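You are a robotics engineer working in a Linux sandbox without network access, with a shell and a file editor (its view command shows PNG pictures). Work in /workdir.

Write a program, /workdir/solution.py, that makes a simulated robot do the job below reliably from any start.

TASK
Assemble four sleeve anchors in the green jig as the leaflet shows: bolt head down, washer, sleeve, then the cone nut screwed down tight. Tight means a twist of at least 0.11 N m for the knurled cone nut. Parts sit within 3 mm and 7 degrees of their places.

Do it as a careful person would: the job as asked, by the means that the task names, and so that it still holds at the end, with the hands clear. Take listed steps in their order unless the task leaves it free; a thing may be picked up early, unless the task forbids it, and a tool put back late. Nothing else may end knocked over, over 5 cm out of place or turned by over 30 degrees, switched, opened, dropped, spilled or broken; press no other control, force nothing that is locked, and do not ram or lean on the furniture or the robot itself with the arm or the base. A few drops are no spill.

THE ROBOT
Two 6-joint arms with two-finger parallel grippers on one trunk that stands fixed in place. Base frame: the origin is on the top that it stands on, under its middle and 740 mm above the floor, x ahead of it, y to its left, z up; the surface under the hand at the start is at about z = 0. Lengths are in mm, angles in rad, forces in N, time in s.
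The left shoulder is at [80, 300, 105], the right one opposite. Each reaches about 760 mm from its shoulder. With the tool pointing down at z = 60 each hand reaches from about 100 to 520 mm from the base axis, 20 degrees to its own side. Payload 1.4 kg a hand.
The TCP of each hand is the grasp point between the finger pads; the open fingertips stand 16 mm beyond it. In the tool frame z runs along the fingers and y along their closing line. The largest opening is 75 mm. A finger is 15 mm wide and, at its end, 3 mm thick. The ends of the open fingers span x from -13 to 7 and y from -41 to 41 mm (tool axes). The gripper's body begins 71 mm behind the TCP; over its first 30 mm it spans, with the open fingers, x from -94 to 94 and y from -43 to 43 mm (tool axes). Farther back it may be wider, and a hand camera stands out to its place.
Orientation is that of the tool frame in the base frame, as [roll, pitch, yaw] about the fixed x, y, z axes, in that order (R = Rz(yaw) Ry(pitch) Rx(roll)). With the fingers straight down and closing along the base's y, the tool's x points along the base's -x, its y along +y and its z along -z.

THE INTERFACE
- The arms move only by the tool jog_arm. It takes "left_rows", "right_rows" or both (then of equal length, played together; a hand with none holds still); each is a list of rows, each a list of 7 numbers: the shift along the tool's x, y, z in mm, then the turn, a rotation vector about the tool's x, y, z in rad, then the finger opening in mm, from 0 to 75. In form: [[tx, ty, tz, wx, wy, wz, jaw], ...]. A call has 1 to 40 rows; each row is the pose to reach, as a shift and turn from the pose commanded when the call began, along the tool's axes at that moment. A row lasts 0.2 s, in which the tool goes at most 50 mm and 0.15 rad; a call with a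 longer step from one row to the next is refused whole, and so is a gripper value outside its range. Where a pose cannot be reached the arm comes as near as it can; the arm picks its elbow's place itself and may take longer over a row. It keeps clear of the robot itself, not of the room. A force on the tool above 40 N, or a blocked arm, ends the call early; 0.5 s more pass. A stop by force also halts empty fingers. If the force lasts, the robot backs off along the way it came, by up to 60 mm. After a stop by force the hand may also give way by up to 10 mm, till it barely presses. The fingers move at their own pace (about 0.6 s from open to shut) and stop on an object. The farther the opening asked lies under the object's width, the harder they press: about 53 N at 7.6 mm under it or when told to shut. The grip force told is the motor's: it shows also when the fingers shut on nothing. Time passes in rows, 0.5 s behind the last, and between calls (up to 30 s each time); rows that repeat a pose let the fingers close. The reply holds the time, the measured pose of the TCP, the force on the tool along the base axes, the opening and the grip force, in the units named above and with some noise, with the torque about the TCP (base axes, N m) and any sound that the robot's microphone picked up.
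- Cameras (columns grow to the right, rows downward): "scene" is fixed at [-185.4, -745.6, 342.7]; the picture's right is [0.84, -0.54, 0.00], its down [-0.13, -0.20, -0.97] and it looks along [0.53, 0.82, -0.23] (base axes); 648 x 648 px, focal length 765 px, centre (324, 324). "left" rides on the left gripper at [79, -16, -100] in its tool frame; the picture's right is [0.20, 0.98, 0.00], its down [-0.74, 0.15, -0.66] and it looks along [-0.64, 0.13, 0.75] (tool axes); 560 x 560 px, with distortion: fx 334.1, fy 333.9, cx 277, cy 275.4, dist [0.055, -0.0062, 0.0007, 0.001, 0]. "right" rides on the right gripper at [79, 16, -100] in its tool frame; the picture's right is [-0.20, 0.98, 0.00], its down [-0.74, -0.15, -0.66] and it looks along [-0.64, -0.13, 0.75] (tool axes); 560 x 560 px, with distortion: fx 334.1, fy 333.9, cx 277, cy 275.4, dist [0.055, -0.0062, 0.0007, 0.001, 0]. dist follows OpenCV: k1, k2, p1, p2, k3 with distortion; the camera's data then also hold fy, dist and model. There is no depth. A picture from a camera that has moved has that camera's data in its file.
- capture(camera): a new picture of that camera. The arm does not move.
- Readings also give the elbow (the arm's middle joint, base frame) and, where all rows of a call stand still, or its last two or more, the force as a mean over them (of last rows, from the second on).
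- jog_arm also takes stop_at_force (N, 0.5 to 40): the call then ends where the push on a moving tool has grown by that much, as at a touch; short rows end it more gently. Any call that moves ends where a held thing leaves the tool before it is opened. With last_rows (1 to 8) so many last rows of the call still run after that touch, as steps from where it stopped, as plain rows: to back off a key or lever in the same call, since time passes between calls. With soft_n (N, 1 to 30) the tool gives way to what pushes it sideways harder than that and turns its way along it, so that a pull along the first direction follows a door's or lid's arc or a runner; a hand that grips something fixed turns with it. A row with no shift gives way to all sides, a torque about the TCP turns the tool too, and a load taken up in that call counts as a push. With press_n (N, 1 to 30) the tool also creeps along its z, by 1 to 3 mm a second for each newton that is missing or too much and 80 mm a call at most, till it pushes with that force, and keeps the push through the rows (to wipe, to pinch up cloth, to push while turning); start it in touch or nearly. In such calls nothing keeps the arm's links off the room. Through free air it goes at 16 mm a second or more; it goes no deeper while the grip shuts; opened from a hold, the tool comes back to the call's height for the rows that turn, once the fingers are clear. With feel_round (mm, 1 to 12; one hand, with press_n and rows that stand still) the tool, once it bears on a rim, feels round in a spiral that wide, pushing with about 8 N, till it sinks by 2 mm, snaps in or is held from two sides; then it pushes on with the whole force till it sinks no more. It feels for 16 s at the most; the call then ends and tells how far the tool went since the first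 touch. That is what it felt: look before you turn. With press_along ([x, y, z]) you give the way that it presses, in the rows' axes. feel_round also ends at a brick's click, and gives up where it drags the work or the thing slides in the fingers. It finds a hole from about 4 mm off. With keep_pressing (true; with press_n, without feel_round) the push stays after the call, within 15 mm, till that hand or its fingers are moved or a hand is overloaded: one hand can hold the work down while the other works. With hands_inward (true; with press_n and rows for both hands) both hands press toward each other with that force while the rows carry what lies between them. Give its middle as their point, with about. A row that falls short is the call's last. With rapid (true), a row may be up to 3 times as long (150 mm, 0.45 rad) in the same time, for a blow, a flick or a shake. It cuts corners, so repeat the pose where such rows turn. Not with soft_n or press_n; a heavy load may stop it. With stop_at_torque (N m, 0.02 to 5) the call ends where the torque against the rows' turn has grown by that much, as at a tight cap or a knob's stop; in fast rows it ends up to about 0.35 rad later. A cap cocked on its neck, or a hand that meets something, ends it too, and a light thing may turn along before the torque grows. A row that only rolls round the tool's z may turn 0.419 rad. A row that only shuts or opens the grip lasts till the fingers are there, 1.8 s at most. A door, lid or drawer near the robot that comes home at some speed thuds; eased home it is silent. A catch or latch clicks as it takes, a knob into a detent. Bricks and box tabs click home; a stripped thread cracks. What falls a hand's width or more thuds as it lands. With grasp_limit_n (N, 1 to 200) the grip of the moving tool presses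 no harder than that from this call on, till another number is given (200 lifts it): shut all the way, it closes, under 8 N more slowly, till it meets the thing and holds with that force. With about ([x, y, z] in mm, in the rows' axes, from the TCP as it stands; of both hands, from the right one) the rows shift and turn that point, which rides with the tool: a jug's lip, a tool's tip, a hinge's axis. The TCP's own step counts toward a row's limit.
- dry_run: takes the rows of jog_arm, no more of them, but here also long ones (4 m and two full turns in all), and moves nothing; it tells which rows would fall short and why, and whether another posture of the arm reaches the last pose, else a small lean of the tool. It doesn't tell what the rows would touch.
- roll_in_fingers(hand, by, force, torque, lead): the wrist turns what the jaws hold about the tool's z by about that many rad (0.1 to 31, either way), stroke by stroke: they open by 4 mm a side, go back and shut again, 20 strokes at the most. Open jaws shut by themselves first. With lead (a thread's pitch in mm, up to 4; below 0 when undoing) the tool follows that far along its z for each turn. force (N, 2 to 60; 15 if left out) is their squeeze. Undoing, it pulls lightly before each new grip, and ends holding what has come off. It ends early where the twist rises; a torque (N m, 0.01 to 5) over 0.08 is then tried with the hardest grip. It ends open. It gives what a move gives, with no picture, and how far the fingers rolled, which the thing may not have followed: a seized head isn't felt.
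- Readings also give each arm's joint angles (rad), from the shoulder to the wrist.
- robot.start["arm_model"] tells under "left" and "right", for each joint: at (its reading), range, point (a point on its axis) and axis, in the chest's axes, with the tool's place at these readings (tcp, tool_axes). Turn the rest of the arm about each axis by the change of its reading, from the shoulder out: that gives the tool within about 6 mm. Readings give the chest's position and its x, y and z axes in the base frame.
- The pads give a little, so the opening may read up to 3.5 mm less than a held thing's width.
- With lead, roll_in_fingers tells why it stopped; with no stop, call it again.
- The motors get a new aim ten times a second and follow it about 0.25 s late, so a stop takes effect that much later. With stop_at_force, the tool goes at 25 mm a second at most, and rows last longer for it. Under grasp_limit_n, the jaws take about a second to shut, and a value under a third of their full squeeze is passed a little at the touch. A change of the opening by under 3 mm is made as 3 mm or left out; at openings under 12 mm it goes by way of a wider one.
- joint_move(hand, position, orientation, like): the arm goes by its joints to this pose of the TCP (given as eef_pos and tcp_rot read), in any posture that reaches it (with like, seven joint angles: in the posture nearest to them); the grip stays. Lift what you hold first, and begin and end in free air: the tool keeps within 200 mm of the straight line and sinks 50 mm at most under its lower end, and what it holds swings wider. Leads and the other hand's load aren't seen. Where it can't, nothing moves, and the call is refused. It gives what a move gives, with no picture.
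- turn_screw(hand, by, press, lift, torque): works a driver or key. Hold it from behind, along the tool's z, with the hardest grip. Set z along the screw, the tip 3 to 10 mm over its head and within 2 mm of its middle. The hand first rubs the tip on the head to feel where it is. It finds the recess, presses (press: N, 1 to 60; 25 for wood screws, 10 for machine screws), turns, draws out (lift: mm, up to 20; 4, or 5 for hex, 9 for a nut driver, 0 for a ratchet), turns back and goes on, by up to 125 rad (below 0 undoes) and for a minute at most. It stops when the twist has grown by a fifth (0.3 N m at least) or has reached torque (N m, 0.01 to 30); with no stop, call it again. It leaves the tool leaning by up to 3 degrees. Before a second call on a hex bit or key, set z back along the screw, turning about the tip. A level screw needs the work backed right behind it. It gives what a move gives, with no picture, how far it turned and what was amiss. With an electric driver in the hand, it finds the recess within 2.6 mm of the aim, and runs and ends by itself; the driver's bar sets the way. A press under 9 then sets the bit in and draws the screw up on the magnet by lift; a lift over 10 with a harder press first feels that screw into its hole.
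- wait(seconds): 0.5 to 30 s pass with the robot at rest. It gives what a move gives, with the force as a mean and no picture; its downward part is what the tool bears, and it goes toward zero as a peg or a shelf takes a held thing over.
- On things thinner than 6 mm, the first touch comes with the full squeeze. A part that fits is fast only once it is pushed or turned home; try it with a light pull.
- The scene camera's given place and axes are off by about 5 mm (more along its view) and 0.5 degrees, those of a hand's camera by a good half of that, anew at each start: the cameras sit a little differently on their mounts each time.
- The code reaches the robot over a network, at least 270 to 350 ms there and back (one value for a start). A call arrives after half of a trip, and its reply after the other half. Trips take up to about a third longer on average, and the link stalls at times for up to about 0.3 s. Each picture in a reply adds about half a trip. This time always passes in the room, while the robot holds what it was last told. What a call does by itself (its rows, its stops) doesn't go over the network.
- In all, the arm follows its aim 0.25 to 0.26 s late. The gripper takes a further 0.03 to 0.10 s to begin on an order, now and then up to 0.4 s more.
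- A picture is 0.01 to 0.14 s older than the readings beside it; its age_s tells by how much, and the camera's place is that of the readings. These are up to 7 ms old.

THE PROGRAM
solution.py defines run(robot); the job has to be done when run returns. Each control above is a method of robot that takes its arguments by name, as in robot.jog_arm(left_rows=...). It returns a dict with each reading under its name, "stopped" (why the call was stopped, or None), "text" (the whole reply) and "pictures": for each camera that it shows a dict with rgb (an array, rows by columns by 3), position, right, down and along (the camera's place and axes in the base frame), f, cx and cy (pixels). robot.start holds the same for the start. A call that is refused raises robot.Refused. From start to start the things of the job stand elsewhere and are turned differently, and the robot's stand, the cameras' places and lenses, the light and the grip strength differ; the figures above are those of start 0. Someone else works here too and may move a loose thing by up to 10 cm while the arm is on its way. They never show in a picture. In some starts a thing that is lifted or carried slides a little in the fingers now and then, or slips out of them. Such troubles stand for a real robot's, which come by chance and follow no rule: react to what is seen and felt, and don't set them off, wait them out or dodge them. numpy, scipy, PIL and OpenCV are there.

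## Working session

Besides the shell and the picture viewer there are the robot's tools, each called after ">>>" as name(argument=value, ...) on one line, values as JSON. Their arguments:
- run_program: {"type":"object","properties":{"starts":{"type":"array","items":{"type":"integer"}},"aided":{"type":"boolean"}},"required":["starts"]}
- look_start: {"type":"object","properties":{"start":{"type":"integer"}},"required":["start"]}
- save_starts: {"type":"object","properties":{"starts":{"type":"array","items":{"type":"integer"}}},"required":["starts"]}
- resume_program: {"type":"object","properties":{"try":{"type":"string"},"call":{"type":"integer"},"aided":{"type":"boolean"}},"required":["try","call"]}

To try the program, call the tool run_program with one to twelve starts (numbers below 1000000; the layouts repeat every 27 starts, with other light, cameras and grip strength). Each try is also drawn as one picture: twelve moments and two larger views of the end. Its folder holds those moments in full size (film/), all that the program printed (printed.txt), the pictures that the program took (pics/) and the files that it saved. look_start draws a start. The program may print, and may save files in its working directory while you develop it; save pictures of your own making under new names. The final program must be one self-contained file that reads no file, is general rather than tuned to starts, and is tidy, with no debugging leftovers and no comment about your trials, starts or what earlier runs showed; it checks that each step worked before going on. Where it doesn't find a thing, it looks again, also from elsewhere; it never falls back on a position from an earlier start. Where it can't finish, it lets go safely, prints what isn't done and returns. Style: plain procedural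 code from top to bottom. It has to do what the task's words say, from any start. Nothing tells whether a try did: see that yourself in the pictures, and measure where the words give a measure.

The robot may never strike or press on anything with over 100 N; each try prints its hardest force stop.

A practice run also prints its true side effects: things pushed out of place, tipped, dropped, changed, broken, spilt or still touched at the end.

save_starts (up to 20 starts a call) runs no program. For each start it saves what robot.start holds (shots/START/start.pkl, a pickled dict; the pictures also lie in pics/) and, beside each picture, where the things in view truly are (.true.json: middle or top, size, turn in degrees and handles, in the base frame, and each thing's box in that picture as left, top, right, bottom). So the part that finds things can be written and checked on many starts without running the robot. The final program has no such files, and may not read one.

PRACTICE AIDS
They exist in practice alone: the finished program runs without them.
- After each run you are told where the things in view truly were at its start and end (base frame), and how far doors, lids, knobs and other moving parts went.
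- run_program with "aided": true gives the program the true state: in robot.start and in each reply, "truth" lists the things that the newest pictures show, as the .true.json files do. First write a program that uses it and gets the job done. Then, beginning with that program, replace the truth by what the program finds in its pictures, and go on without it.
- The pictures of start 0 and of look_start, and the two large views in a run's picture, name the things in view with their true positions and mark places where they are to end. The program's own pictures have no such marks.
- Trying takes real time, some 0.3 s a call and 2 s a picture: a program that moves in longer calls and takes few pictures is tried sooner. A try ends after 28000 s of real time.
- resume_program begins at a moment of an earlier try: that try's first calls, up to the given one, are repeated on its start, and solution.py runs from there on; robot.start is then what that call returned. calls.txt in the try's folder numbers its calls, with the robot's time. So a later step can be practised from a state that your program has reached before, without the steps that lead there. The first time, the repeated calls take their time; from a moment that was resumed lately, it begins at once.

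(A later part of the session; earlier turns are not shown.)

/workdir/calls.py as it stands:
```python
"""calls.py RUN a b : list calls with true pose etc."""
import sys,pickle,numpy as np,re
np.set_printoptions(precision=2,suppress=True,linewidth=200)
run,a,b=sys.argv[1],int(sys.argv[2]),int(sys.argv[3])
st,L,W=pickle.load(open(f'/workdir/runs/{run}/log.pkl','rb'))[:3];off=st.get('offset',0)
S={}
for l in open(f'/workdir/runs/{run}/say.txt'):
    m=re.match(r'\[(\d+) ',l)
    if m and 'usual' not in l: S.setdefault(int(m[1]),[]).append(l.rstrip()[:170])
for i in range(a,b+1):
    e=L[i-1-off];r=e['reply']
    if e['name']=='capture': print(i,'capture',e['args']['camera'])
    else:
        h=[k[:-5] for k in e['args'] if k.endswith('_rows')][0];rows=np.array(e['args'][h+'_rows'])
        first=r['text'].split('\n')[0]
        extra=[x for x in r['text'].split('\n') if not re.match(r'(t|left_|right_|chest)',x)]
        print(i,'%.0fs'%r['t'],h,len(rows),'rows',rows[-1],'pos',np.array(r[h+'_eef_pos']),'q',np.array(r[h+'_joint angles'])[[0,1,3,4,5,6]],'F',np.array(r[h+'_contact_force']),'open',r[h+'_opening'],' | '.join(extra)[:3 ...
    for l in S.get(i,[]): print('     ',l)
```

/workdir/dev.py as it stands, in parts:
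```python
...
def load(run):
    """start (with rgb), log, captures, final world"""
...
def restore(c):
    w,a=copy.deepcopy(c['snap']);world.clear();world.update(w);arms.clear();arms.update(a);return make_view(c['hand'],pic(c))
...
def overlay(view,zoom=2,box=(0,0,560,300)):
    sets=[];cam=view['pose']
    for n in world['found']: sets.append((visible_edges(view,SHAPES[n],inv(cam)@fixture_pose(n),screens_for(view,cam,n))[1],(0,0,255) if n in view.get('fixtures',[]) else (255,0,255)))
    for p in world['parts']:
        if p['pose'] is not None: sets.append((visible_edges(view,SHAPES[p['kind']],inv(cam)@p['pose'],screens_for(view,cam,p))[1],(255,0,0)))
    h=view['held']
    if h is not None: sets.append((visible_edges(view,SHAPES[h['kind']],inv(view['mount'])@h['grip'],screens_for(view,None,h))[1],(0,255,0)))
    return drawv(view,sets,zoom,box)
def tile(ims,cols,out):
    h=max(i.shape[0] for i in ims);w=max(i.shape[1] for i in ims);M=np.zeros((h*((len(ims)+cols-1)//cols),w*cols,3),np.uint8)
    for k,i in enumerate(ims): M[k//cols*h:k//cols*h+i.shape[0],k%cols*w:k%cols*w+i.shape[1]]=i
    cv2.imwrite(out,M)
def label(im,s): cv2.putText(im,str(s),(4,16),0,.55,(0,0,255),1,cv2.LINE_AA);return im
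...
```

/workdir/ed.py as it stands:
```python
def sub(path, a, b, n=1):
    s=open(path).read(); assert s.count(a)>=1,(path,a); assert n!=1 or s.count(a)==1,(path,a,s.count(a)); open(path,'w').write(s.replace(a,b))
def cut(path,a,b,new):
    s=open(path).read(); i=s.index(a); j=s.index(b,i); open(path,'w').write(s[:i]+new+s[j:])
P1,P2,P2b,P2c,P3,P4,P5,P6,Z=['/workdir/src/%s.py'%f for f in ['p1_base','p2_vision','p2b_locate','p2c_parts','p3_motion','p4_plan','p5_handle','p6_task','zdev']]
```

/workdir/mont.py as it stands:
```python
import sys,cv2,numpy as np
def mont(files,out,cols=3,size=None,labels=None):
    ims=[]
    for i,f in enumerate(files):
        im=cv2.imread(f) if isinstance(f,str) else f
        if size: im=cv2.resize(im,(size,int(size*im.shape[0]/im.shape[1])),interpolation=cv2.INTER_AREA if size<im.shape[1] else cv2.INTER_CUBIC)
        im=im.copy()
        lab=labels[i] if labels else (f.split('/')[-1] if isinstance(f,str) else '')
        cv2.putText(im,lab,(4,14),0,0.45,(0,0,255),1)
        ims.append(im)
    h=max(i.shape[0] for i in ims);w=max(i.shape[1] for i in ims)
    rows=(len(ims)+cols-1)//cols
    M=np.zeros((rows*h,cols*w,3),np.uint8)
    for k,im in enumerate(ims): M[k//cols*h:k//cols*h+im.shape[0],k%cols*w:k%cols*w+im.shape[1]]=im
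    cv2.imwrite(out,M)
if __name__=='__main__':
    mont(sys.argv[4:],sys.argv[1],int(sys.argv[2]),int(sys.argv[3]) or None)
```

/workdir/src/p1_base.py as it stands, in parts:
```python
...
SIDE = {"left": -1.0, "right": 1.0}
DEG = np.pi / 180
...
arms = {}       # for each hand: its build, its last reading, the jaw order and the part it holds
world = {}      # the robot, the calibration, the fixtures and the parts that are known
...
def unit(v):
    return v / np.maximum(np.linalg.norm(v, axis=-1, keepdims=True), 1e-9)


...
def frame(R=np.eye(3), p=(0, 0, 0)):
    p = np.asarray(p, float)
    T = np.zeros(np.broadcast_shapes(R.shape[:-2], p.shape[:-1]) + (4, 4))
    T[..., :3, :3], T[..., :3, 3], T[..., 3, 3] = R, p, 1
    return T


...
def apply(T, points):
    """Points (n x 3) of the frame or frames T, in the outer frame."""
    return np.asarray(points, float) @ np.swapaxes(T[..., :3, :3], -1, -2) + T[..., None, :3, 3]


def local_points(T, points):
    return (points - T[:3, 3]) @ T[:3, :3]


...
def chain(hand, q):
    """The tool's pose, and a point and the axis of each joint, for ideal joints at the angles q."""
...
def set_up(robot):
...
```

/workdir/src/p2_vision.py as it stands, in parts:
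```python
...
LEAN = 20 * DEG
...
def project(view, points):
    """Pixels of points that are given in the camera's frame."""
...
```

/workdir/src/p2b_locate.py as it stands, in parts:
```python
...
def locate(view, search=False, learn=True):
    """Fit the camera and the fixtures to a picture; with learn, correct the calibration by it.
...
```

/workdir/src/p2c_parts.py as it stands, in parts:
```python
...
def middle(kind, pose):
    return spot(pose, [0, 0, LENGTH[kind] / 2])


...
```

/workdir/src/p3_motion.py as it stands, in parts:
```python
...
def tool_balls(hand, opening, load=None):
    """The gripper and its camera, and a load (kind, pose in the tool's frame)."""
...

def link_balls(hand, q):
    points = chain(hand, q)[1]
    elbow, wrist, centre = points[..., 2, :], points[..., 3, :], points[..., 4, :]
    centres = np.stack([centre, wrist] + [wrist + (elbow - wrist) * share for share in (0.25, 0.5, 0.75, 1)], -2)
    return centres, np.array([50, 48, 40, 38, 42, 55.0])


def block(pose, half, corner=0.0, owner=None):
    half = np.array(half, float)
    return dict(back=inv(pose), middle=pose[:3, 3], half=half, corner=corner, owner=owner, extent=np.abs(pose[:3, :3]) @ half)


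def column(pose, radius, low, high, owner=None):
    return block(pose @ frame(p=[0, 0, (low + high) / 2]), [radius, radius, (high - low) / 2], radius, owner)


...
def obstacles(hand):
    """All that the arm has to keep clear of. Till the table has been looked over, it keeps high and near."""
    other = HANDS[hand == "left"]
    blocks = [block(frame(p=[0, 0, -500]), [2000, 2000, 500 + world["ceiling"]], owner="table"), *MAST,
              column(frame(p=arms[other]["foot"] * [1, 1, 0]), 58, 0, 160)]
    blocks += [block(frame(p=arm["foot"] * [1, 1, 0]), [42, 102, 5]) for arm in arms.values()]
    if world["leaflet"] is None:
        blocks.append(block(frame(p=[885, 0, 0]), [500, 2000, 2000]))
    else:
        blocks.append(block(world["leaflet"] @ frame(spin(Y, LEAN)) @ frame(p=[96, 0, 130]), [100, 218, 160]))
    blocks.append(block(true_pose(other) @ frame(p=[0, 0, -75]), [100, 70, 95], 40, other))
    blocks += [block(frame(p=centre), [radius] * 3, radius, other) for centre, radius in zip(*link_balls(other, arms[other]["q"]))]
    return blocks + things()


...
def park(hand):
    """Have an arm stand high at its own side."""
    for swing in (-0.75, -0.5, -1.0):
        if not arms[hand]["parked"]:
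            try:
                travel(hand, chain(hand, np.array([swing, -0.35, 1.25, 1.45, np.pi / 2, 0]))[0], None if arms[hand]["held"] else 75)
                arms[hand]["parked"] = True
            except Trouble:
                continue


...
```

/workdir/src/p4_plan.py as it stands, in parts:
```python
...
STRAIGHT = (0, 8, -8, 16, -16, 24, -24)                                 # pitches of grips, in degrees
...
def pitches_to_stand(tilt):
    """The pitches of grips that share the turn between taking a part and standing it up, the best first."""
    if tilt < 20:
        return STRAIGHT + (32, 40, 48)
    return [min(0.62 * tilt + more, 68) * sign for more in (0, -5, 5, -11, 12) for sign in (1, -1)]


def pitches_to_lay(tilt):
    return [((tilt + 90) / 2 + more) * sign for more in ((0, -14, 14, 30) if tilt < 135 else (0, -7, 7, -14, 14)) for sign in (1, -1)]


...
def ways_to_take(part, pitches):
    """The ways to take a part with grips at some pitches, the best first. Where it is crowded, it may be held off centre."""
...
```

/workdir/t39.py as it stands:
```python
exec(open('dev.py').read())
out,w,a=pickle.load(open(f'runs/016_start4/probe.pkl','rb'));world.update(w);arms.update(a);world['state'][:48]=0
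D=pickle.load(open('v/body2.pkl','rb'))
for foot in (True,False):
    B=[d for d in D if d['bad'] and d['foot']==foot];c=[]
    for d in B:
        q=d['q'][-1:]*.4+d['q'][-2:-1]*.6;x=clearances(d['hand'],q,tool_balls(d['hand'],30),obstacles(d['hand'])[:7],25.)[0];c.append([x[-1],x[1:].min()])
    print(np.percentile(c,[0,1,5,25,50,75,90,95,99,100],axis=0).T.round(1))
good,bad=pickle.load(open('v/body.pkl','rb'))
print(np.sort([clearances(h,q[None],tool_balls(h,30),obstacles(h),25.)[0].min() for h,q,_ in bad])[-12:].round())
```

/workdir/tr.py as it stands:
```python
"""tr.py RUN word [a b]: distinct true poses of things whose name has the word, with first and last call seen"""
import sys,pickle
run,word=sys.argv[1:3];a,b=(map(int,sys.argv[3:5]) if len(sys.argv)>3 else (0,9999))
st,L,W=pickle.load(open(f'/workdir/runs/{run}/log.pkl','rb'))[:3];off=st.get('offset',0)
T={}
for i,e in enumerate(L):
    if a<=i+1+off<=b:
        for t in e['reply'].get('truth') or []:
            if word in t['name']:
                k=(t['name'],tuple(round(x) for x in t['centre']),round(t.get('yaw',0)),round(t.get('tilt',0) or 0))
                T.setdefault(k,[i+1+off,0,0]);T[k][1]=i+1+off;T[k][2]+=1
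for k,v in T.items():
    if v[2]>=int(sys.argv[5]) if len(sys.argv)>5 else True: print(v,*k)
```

View /workdir/v/a.png

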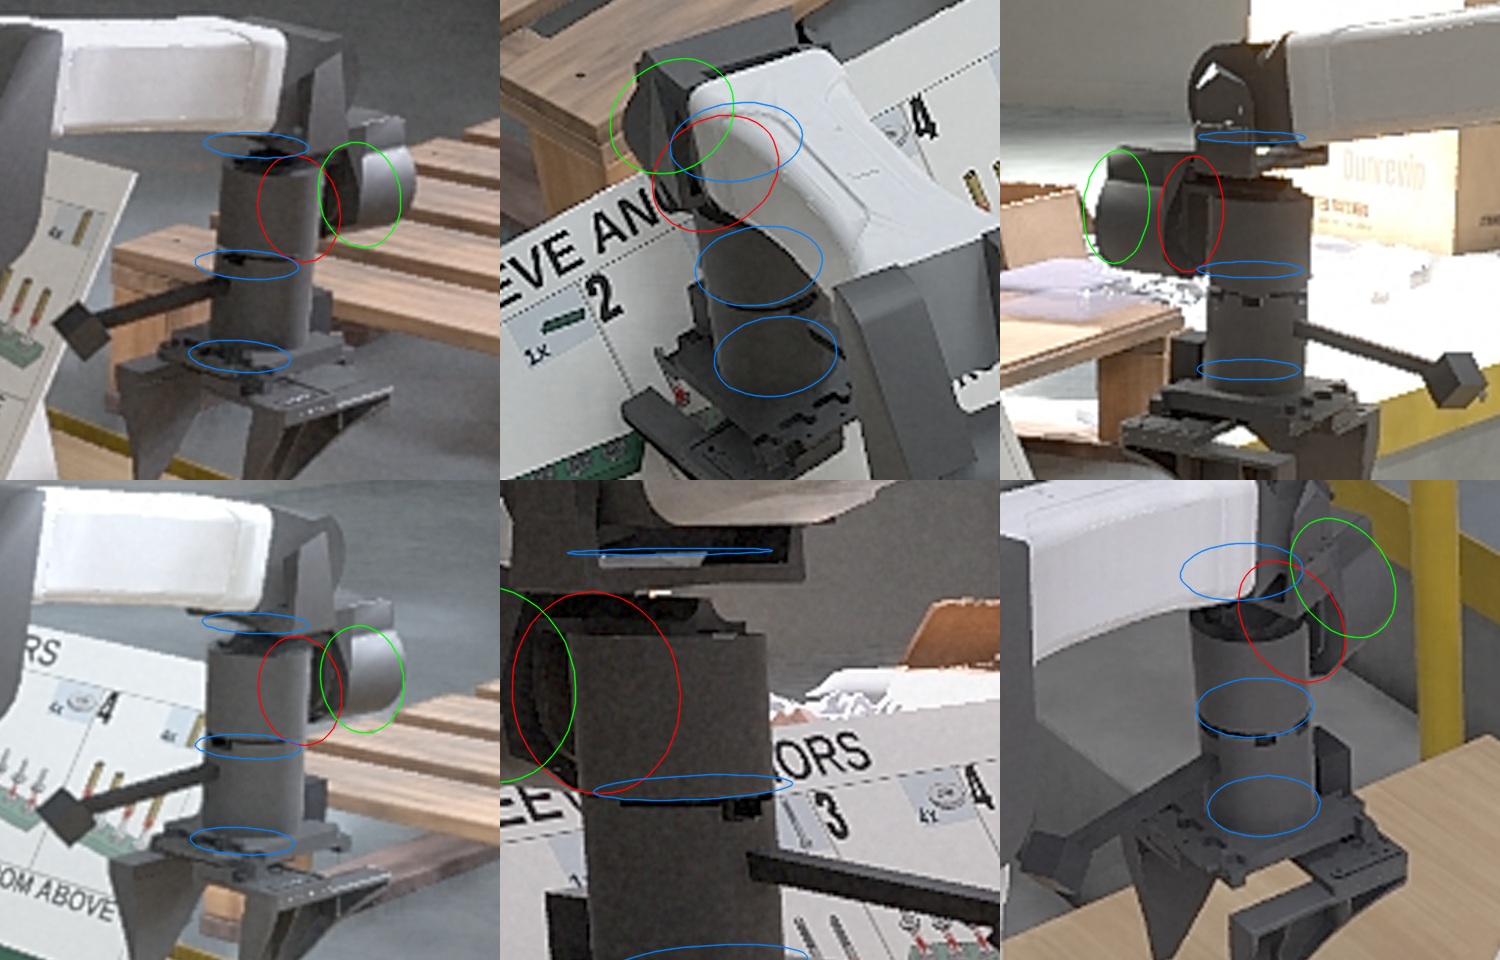

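```bash
cd /workdir; export OMP_NUM_THREADS=1; cat > /tmp/e.py <<'E'
from ed import *
cut(P3,'def link_balls(hand, q):','def block(pose','''def link_balls(hand, q):
    """The wrist with the motor that stands out from it, the forearm, which is cranked, and the elbow."""
    _, points, axes = chain(hand, q)
    elbow, wrist, centre = points[..., 2, :], points[..., 3, :], points[..., 4, :]
    crank = elbow + 58 * unit(np.cross(wrist - elbow, axes[..., 2, :]))
    centres = [centre, centre - 66 * SIDE[hand] * axes[..., 4, :], wrist, elbow]
    centres += [wrist + (crank - wrist) * share for share in (0.22, 0.48, 0.74, 1)]
    return np.stack(centres, -2), np.array([48, 44, 48, 55, 40, 40, 40, 45.0])


''')
sub(P3,'''              column(frame(p=arms[other]["foot"] * [1, 1, 0]), 58, 0, 160)]''','''              column(frame(p=arms[other]["foot"] * [1, 1, 0]), 58, 0, 160), column(frame(p=arms[other]["foot"]), 75, 55, 330)]''')
sub(P3,'np.array([swing, -0.35, 1.25, 1.45, np.pi / 2, 0])','np.array([swing, -0.05, 1.0, 1.45, np.pi / 2, 0])')
E
cat ed.py; python /tmp/e.py; grep -n "def link_balls" -A10 src/p3_motion.py; python t39.py; python - <<'E'
exec(open('/workdir/dev.py').read())
st=pickle.load(open('shots/3/start.pkl','rb'))
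class R: start=st
set_up(R)
for q in ([-.75,-.35,1.25,1.45,np.pi/2,0],[-.75,-.05,1.0,1.45,np.pi/2,0],[-.75,-.05,1.2,1.45,np.pi/2,0],[-.9,-.05,1.3,1.45,np.pi/2,0]):
    T,P,A=chain('left',np.array(q));b=tool_balls('left',75);p=apply(T,b[:,:3]);c,r=link_balls('left',np.array(q));print(T[:3,3].round(),P[2].round(),(p+b[:,3:]).max(0).round(),(p-b[:,3:]).min(0).round(),(c+r[:,None]).max(0).round())
print(link_balls('left',arms['left']['q'])[0].round(),arms['left']['crook'])
E
```

```text
def sub(path, a, b, n=1):
    s=open(path).read(); assert s.count(a)>=1,(path,a); assert n!=1 or s.count(a)==1,(path,a,s.count(a)); open(path,'w').write(s.replace(a,b))
def cut(path,a,b,new):
    s=open(path).read(); i=s.index(a); j=s.index(b,i); open(path,'w').write(s[:i]+new+s[j:])
P1,P2,P2b,P2c,P3,P4,P5,P6,Z=['/workdir/src/%s.py'%f for f in ['p1_base','p2_vision','p2b_locate','p2c_parts','p3_motion','p4_plan','p5_handle','p6_task','zdev']]
40:def link_balls(hand, q):
41-    """The wrist with the motor that stands out from it, the forearm, which is cranked, and the elbow."""
42-    _, points, axes = chain(hand, q)
43-    elbow, wrist, centre = points[..., 2, :], points[..., 3, :], points[..., 4, :]
44-    crank = elbow + 58 * unit(np.cross(wrist - elbow, axes[..., 2, :]))
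45-    centres = [centre, centre - 66 * SIDE[hand] * axes[..., 4, :], wrist, elbow]
46-    centres += [wrist + (crank - wrist) * share for share in (0.22, 0.48, 0.74, 1)]
47-    return np.stack(centres, -2), np.array([48, 44, 48, 55, 40, 40, 40, 45.0])
48-
49-
50-def block(pose, half, corner=0.0, owner=None):
[[-14.8 -13.2  -9.9  -6.2  -3.4  -0.2   3.    5.7   9.5  11.1]
 [-14.8 -13.2  -9.9  -6.2  -3.4  -0.2   3.    5.7   9.5  11.1]]
[[-19.2 -12.6 -10.4  -6.5  -3.5  -0.8   1.3   2.1   8.4  20.5]
 [-19.2 -12.8 -11.   -7.2  -4.2  -0.9   1.    1.8   3.8   4.7]]
[-0. -0. -0.  0.  0.  0.  1.  1.  3.  3.  4. 25.]
[224. 453. 352.] [  8. 252. 353.] [283. 513. 515.] [121. 328. 339.] [238. 469. 600.]
[280. 505. 353.] [ 65. 305. 369.] [343. 569. 519.] [178. 381. 340.] [302. 528. 608.]
[274. 499. 295.] [ 65. 305. 369.] [350. 577. 471.] [177. 381. 281.] [324. 549. 572.]
[236. 522. 267.] [ 64. 305. 369.] [320. 604. 445.] [158. 398. 252.] [298. 588. 551.]
[[351. 298. 298.]
 [417. 298. 298.]
 [351. 298. 372.]
 [ 99. 300. 368.]
 [295. 299. 384.]
 [229. 299. 398.]
 [164. 299. 412.]
 [ 98. 300. 426.]] 0.24020395600847677
```

```bash
cd /workdir; export OMP_NUM_THREADS=1; grep -n "blocked" -B3 -A3 runs/017_start15/say.txt | cut -c1-200; grep -nE "TAKE|PUT|SEAT|SCREW|TROUBLE|stray|doubt" runs/017_start11/say.txt | cut -c1-120 | sed -n '14,60p'; python - <<'E'
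import pickle,glob,re
for f in sorted(glob.glob('/workdir/runs/01[47]*/log.pkl')):
    st,L,W=pickle.load(open(f,'rb'))[:3];last=None
    for i,e in enumerate(L):
        m=re.search(r'hardest press[^\n]*',e['reply'].get('text',''))
        if m and m[0]!=last: last=m[0];print(f.split('/')[3],i+1,last)
E
```

```text
189-[239 447s] down [0.85 0.7  1.99] [-0.4 -0.1  1.5]
190-[242 450s] sits sleeve [-0.53  0.2   0.37] 0.8 0.85 0.86
191-[242 450s] TAKE left sleeve [170. 613.  23.] pitch 24 rating 1.28 
192:[244 460s] STOPPED stopped in row 13 (left hand): the arm was blocked; the commanded pose is now the measured one
193:[244 460s] TROUBLE the arm did not get there: stopped in row 13 (left hand): the arm was blocked; the commanded pose is now the measured one
194-[250 474s] stock nut None [ 203. -220.   22.] 0.0 0.0
195-[250 474s] stock nut None [ 325. -296.    9.] 0.0 0.0
196-[250 474s] stock nut None [ 192. -161.   22.] 0.0 0.0
55:[73 169s] SEAT left bolt 2 1.8
63:[85 186s] TAKE left bolt [288. 531.  52.] pitch 0 rating 1.98 
69:[92 202s] SEAT left bolt 3 1.77
76:[103 219s] TAKE left washer [234. 356.  23.] pitch -8 rating 1.19 
82:[112 234s] SEAT left washer 0 1.27
91:[122 249s] TAKE left washer [230. 413.  23.] pitch 0 rating 1.67 
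97:[131 264s] SEAT left washer 1 1.67
105:[140 279s] TAKE left washer [227. 471.  23.] pitch 0 rating 1.67 
111:[149 296s] SEAT left washer 2 1.68
119:[158 313s] TAKE left washer [222. 528.  23.] pitch 0 rating 1.67 
125:[167 330s] SEAT left washer 3 1.72
127:[168 332s] TROUBLE the washer has left the fingers
145:[174 343s] stray washer 0.92 1.4 1.0 [252. 502.  12.]
146:[174 343s] TROUBLE no washer can be taken
160:[179 357s] TROUBLE no washer can be taken
174:[184 372s] TROUBLE no washer can be taken
188:[189 386s] TROUBLE no washer can be taken
202:[194 400s] TROUBLE no washer can be taken
216:[199 414s] TROUBLE no washer can be taken
230:[204 427s] TROUBLE no washer can be taken
244:[209 442s] TAKE left sleeve [289.   4.  41.] pitch 16 rating 1.57 
250:[217 458s] SEAT left sleeve 0 1.53
259:[227 474s] TAKE left sleeve [ 251. -105.   41.] pitch 16 rating 1.79 
265:[235 488s] SEAT left sleeve 1 1.75
273:[244 503s] TAKE left sleeve [ 243. -159.   41.] pitch 24 rating 1.69 
280:[253 519s] SEAT left sleeve 2 1.82
290:[264 537s] TAKE left nut [209.   7.  22.] pitch 8 rating 1.44 
297:[273 552s] SEAT left nut 0 1.55
299:[274 555s] TROUBLE the nut has left the fingers
324:[280 562s] stray nut 0.73 2.2 -0.0 [247.  56.   9.]
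325:[280 562s] TAKE left nut [335. -58.  10.] pitch 8 rating 1.74 
332:[289 581s] SEAT left nut 0 1.59
340:[298 597s] SCREW left 0 2.27
383:[389 817s] TAKE left nut [180. -37.  10.] pitch -56 rating 1.68 relay
386:[393 827s] TROUBLE the nut is not where it was
403:[400 846s] stray nut 0.8 2.1 0.0 [163.  26.   9.]
404:[400 846s] TAKE left nut [163.  26.   9.] pitch -56 rating 1.89 relay
410:[409 871s] PUT left nut [320. 250.  10.] standing 1.89
414:[416 884s] TAKE left nut [320. 249.  10.] pitch 8 rating 1.93 
420:[424 898s] SEAT left nut 1 1.99
428:[433 913s] SCREW left 1 4.45
429:[433 913s] TROUBLE there is no clear way
442:[439 928s] SCREW left 1 4.45
465:[487 1100s] TAKE right nut [ 334. -149.    9.] pitch 68 rating 1.36 relay
471:[495 1120s] PUT right nut [140.  50.  10.] standing 1.92
475:[502 1134s] TAKE left nut [141.  55.  11.] pitch 0 rating 1.9 
481:[511 1156s] SEAT left nut 2 1.87
017_start3 228 hardest press of base, trunk or arm so far: 32 N
```

```bash
cd /workdir; export OMP_NUM_THREADS=1; python calls.py 017_start15 241 247 | cut -c1-420 | grep -v stock; grep -E "stray sleeve|TROUBLE|TAKE . *sleeve|TAKE .* sleeve" runs/017_start15/say.txt | cut -c1-140; python tr.py 017_start15 jig; python tr.py 017_start15 sleeve 0 999 3
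```

```text
241 450s right 6 rows [-12.86   1.82 -55.67   0.    -0.    -0.    26.7 ] pos [241.5  -5.8 152. ] q [0.99 0.22 1.46 1.21 1.55 0.17] F [-0.4 -1.2 -0.8] open 27.1 right joints allow a turn about the tool's z of: [1.92, -2.269]
242 capture right
      [242 450s] sits sleeve [-0.53  0.2   0.37] 0.8 0.85 0.86
      [242 450s] TAKE left sleeve [170. 613.  23.] pitch 24 rating 1.28
243 456s right 21 rows [ 269.8  -292.35 -309.93    0.9    -0.56    1.36   75.  ] pos [ 243.6 -459.7  369.3] q [-0.71 -0.34  1.22  1.37  1.59  0.05] F [0.  1.1 1.1] open 74.9 right joints allow a turn about the tool's z of: [2.094, -2.269]
244 460s left 13 rows [165.55 160.6  233.23  -0.3    0.98  -0.79  43.7 ] pos [187.  627.  105.7] q [-1.24  0.58  1.18  1.49  1.55  0.29] F [1.1 1.1 0.4] open 45.1 left joints allow a turn about the tool's z of: [2.443, -1.745] | stops so far: 1 | stopped in row 13 (left hand): the arm was blocked; the commanded pose is now the measured one
      [244 460s] STOPPED stopped in row 13 (left hand): the arm was blocked; the commanded pose is now the measured one
      [244 460s] TROUBLE the arm did not get there: stopped in row 13 (left hand): the arm was blocked; the commanded pose is now the measured one
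245 461s left 1 rows [-0.   0.  -0.   0.  -0.  -0.  55.1] pos [187.  627.  105.6] q [-1.24  0.58  1.18  1.49  1.55  0.29] F [ 0.6  0.3 -0.6] open 55.0 left joints allow a turn about the tool's z of: [2.443, -1.745] | stops so far: 1
246 462s left 1 rows [ 1.03  0.   -8.19 -0.    0.    0.   55.1 ] pos [188.7 628.7 112. ] q [-1.24  0.58  1.15  1.5   1.55  0.29] F [-0.4 -2.7 -2.2] open 55.0 left joints allow a turn about the tool's z of: [2.443, -1.745] | stops so far: 1
247 467s left 21 rows [ 22.96 -38.16 -44.87  -0.37   0.05   2.09  75.  ] pos [224.9 607.  159.2] q [-0.84  0.3   1.4   1.45  1.81 -1.41] F [1.3 0.8 1.2] open 74.9 left joints allow a turn about the tool's z of: [0.524, -3.665] | stops so far: 1
[26 64s] stray sleeve 0.82 3.4 1.0 [ 308. -147.   29.]
[26 64s] stray sleeve 0.78 3.8 1.0 [ 309. -213.   29.]
[26 64s] stray sleeve 0.78 3.5 1.0 [ 310. -253.   29.]
[26 64s] stray sleeve 0.81 1.1 0.79 [174. 612.  23.]
[185 349s] TAKE right sleeve [ 308. -146.   29.] pitch 8 rating 1.88 
[205 388s] TAKE right sleeve [ 309. -211.   29.] pitch 8 rating 1.88 
[224 420s] TAKE right sleeve [ 311. -251.   29.] pitch 8 rating 1.88 
[242 450s] TAKE left sleeve [170. 613.  23.] pitch 24 rating 1.28 
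[244 460s] TROUBLE the arm did not get there: stopped in row 13 (left hand): the arm was blocked; the commanded pose is now the measured one
[309 693s] TAKE right sleeve [ 305. -384.    8.] pitch 61 rating 1.72 relay
[325 727s] TAKE right sleeve [300.  42.  30.] pitch 8 rating 1.98 
[1, 371, 312] anchor jig (230, -12, 14) 150 0
[40, 650, 338] anchor jig (230, -12, 14) 149 0
[1, 191, 191] anchor sleeve (329, -143, 29) 162 0
[1, 316, 203] anchor sleeve (326, -380, 9) 12 90
[1, 231, 231] anchor sleeve (332, -248, 29) -149 0
[1, 212, 212] anchor sleeve (330, -208, 29) 138 0
[203, 359, 157] anchor sleeve (165, 25, 61) 122 0
[222, 432, 211] anchor sleeve (209, 0, 61) 97 0
[240, 502, 263] anchor sleeve (252, -24, 61) 170 0
[321, 332, 12] anchor sleeve (321, 45, 29) 34 0
[343, 587, 245] anchor sleeve (294, -50, 61) -37 0
[363, 371, 9] anchor sleeve (166, 25, 61) 116 0
[372, 414, 4] anchor sleeve (166, 26, 61) 115 0
[373, 650, 41] anchor sleeve (166, 25, 61) 115 0
[392, 641, 226] anchor sleeve (166, 25, 61) 114 0
[410, 413, 4] anchor sleeve (166, 25, 61) 117 0
[436, 476, 35] anchor sleeve (209, 1, 61) 91 0
[467, 650, 166] anchor sleeve (208, 2, 61) 91 0
[479, 482, 4] anchor sleeve (208, 1, 61) 92 0
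[506, 546, 28] anchor sleeve (252, -25, 61) 165 0
[517, 650, 105] anchor sleeve (252, -25, 61) 166 0
[522, 558, 5] anchor sleeve (252, -24, 61) 166 1
[548, 552, 5] anchor sleeve (252, -25, 61) 167 0
[590, 607, 3] anchor sleeve (294, -50, 61) -43 0
[591, 613, 14] anchor sleeve (294, -51, 61) -43 0
[602, 632, 3] anchor sleeve (294, -50, 61) -42 1
[609, 631, 15] anchor sleeve (294, -51, 61) -42 0
[633, 637, 5] anchor sleeve (294, -51, 61) -39 0
[638, 650, 12] anchor sleeve (294, -51, 61) -41 0
```

```bash
cd /workdir; export OMP_NUM_THREADS=1; cat > t44.py <<'E'
exec(open('dev.py').read())
run=sys.argv[1];calls=[int(x) for x in sys.argv[2:]]
st,L,caps,W=load(run);ims=[]
for k in calls:
    c=[c for c in caps if c['call']>=k][0];v=restore(c);locate(v,False,False) if 0 else None
    try: locate(v,learn=False)
    except Exception as e: print(e)
    ims.append(label(overlay(v,1,(0,0,560,400)),c['call']))
tile(ims,3,'v/a.png')
E
python t44.py 017_start15 2 4 6 248 250 252
```

```text
(no output)
```

View /workdir/v/a.png

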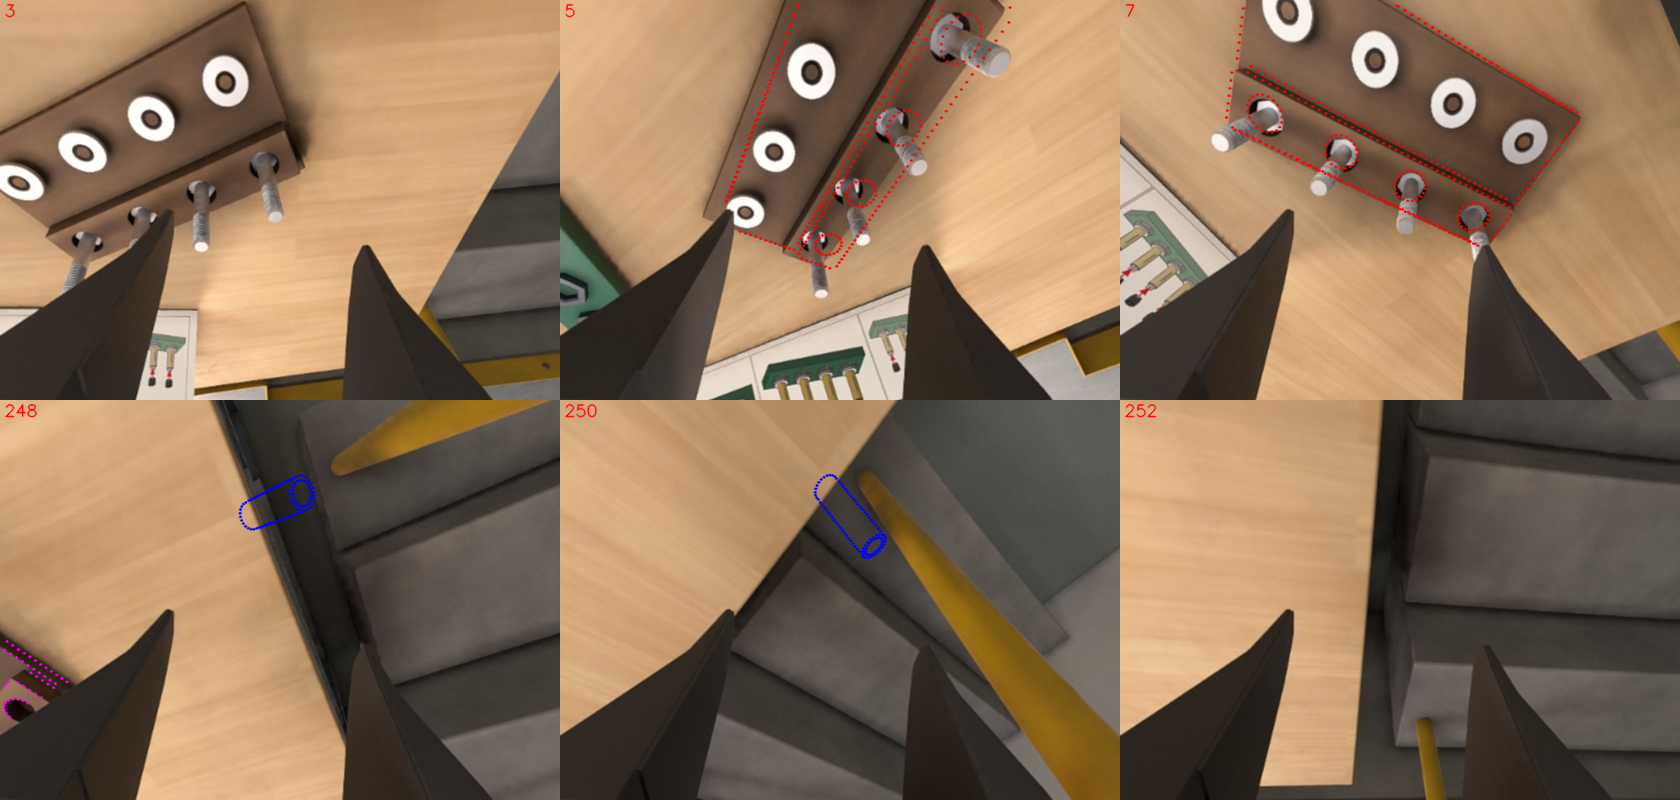

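```bash
cd /workdir; export OMP_NUM_THREADS=1; cat > t45.py <<'E'
exec(open('dev.py').read())
ims=[]
for run,calls,kind in (('017_start3',(288,326,328),'sleeve'),('017_start11',(172,174,179),'washer')):
    st,L,caps,W=load(run)
    for k in calls:
        c=[c for c in caps if c['call']>=k][0];v=restore(c);locate(v,learn=False);im=overlay(v,1,(0,0,560,400))
        if world['leaflet'] is not None:
            P=apply(world['leaflet'],np.c_[np.zeros(60),np.linspace(-210,210,60),np.zeros(60)]);l=local_points(v['pose'],P)
            for u in project(v,l[l[:,2]>20]): cv2.circle(im,tuple(int(x) for x in u),1,(0,160,0),-1)
        ims.append(label(im,c['call']))
    print(world['leaflet'].round(2),LEAN/DEG)
    for p in world['parts']:
        if p['kind']==kind and p['socket'] is None:
            print(p['pose'].round(2),middle(kind,p['pose']))
            for pitches in (STRAIGHT,pitches_to_stand(90),pitches_to_lay(90)):
                w=ways_to_take(p,pitches);print(len(w),[(x['hand'],x['ratings'].max().round(2)) for x in w[:3]])
tile(ims,3,'v/a.png')
E
python t45.py
```

```text
[[  1.    -0.04   0.   364.42]
 [  0.04   1.     0.    89.67]
 [  0.     0.     1.     0.  ]
 [  0.     0.     0.     1.  ]] 20.0
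[[  -0.      0.59   -0.81  403.24]
 [  -0.     -0.81   -0.59 -117.97]
 [  -1.      0.      0.      9.14]
 [   0.      0.      0.      1.  ]] [ 379.8  -135.04    9.16]
0 []
0 []
0 []
[[  0.96   0.28   0.   401.99]
 [ -0.28   0.96   0.   252.4 ]
 [  0.     0.     1.     0.  ]
 [  0.     0.     0.     1.  ]] 20.0
[[  1.     0.    -0.01 253.17]
 [ -0.     1.    -0.02 501.91]
 [  0.01   0.02   1.     9.79]
 [  0.     0.     0.     1.  ]] [253.15 501.87  11.79]
0 []
0 []
0 []
```

View /workdir/v/a.png

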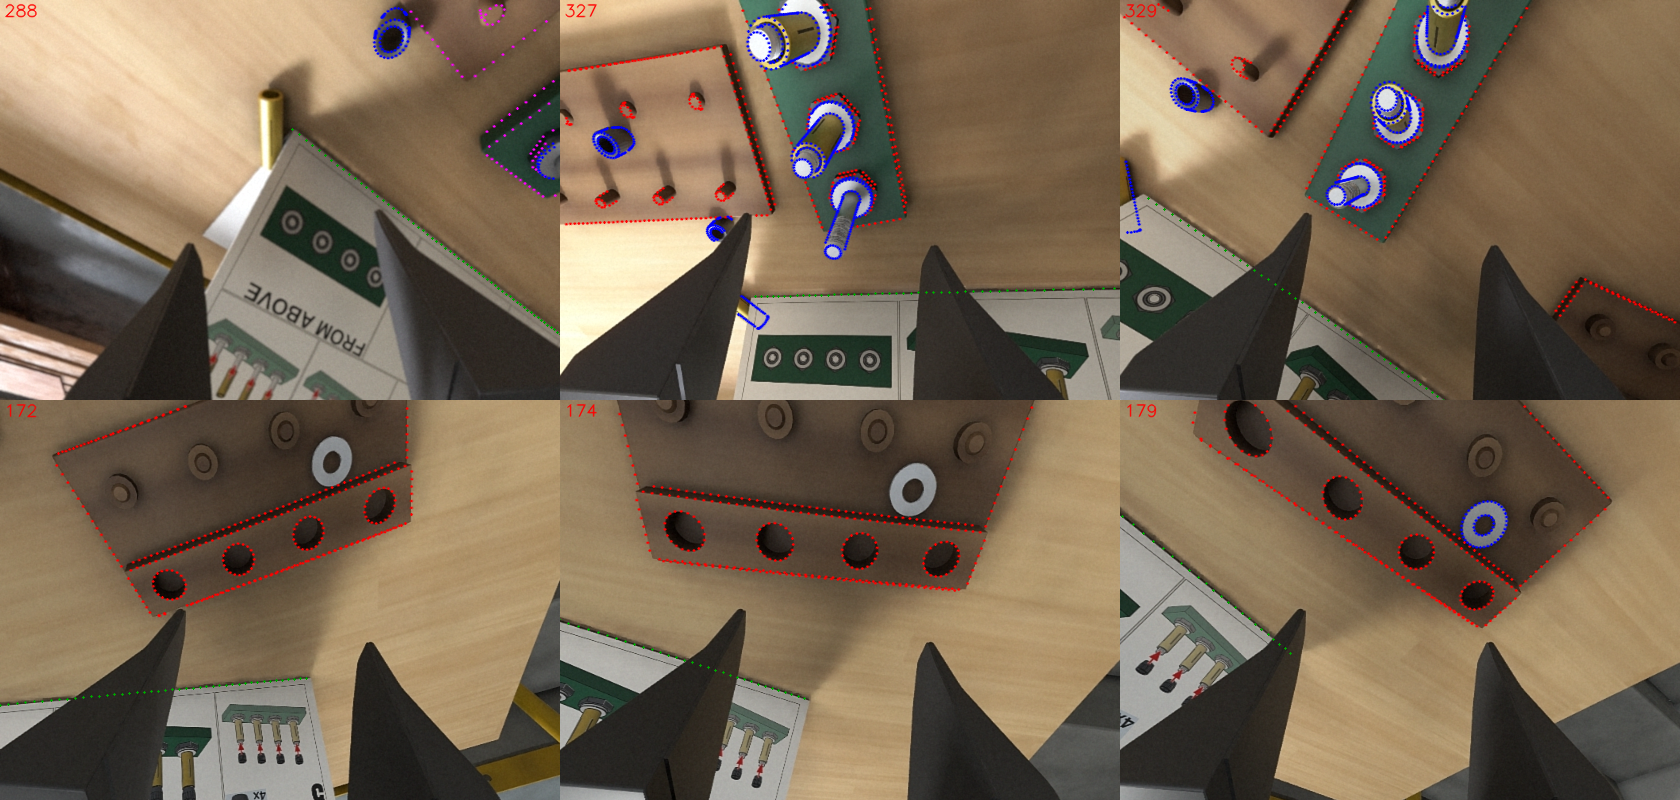

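```bash
cd /workdir; grep -n "def best_fit" -A32 src/p2_vision.py src/p2b_locate.py | cut -d- -f3- | head -60; grep -n "def find_leaflet" -A45 src/p2b_locate.py | cut -d- -f2-; cat t19.py
```

```text
src/p2_vision.py:299:def best_fit(terms, spread, reaches, guess=None, rounds=3):
    """As solve_edges, but a fit that is only fair is tried again from the likeliest poses around it."""
    prior = np.linalg.inv(spread)

    def merit(fit):
        return sum(match["good"].sum() for match in fit[2]) - 0.3 * fit[0] @ prior @ fit[0]

    best = solve_edges(terms, spread, reaches, guess)
    for _ in range(rounds):
        if not 0.36 < quality(best[2]) < 0.8:
            break
        count = sum(len(match["good"]) for match in best[2])
        scatter = np.linalg.inv((np.linalg.inv(best[1]) - prior) * len(spread) ** 0.5 / count / 4 + prior)
        starts = best[0] + world["random"].normal(size=(400, len(spread))) @ np.linalg.cholesky((scatter + scatter.T) / 2).T
        scores = sum(outline_scores(view, form, pose_of(starts), pose_of(best[0]), screens) for view, form, pose_of, screens in terms)
        fit = max((solve_edges(terms, spread, (3.4, 2.4, 1.6, 1.6), start) for start in starts[np.argsort(-scores)[:2]]), key=merit)
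        if merit(fit) < merit(best) + 0.02 * count and quality(best[2]) > 0.66:
            break
        best = max(best, fit, key=merit)
    return best


def screens_for(view, camera, skip=None):
    """The gripper, the parts and the fixtures, but for skip, as they stand in the camera's frame."""
    tool = inv(view["mount"])
    screens = [(view["gripper"], tool)]
    if view["held"] is not None and view["held"] is not skip:
        screens.append((SHAPES[view["held"]["kind"]]["solids"], tool @ view["held"]["grip"]))
    if camera is not None:
        screens += [(SHAPES[part["kind"]]["solids"], inv(camera) @ part["pose"]) for part in world["parts"]
                    if part is not skip and part["pose"] is not None]
        screens += [(SHAPES[name]["solids"], inv(camera) @ fixture_pose(name)) for name in FIXTURES
                    if name in world["found"] and name != skip]
241:def find_leaflet(views):
    """Find the leaflet's stand: paper on its face, and wood before it and beside it."""
    slope, across, up = spin(Y, LEAN), np.linspace(-195, 195, 27), np.linspace(5, 130, 9)
    paper = np.vstack([grid([0], across, [3, 9, 25, 60]), grid([0], [-204, -195, 195, 204], up)]) @ slope.T
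    wood = np.vstack([grid([-3, -9, -20], across, [0]), grid([0], [-225, -216, 216, 225], up) @ slope.T])
    points, signs = np.vstack([paper, wood]), np.r_[np.ones(len(paper)), -np.ones(len(wood))]
    maps = [np.clip((colour_maps(view)[..., 2] + 0.24) / 0.08, -1, 1) * (view["rgb"].min(2) < 235) * free_pixels(view) for view in views]
    place, scatter = np.array([430.0, 0, 0]), np.array([70, 220, 0.25])
    for count in (6000, 2500, 1500, 800, 500, 300, 300):
        places = place + np.vstack([np.zeros(3), world["random"].normal(size=(count - 1, 3))]) * scatter
        scores, room = np.zeros(count), apply(flat_pose(*places.T), points)
        for view, paperness in zip(views, maps):
            local = local_points(view["pose"], room)
            pixels = project(view, local)
            near = np.linalg.norm(local, axis=-1) < 2 * view["pose"][2, 3]
            scores += (sample(paperness.astype(np.float32), pixels) * in_picture(view, local, pixels) * near) @ signs
        place, scatter = places[scores.argmax()], scatter * [0.48, 0.42, 0.52]
    if scores.max() > 100:
        world["leaflet"] = flat_pose(*place)
    return scores.max()
exec(open('/workdir/dev.py').read())
def pitch(g): return round(np.degrees(np.arctan2(-g[0,2],-g[2,2])))
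for run in sys.argv[1:]:
    w,a=pickle.load(open(f'v/world_{run}.pkl','rb'));world.clear();world.update(w);arms.update(a);world.setdefault('troubles',0)
    for kind in KINDS:
        out=[];t=time.time()
        for s in range(4):
            o=''
            for k in range(5):
                try: pl=plan_move(kind,s)
                except Trouble: o+='STUCK';break
                p=pl['part'];o+='%s%s%d(%.1f)'%('' if tilt_of(p['pose'])<20 else 'L',pl['hand'][0],pitch(pl['grip']),pl['rating'])
                if pl['rests'] is None: p.update(socket=s,pose=socket_pose(s,SEAT[kind]));break
                p['pose']=None;g,r=rate_puts(pl['hand'],p,pl['grip'],pl['rests']);p['pose']=g[r.argmax()];p['laid']=not pl['rests']['standing']
                o+='[%d,%d]>'%tuple(middle(kind,p['pose'])[:2])
            if kind=='nut':
                try: h,_,f,l=plan_strokes(s);o+='S%s%.1f'%(h[0],f-l)
                except Trouble: o+='NOSCREW'
            out.append(o)
        if kind in('sleeve','nut') or 'STUCK' in str(out) or '>' in str(out): print(run,kind,' '.join(out),'%.0fs'%(time.time()-t),flush=True)
```

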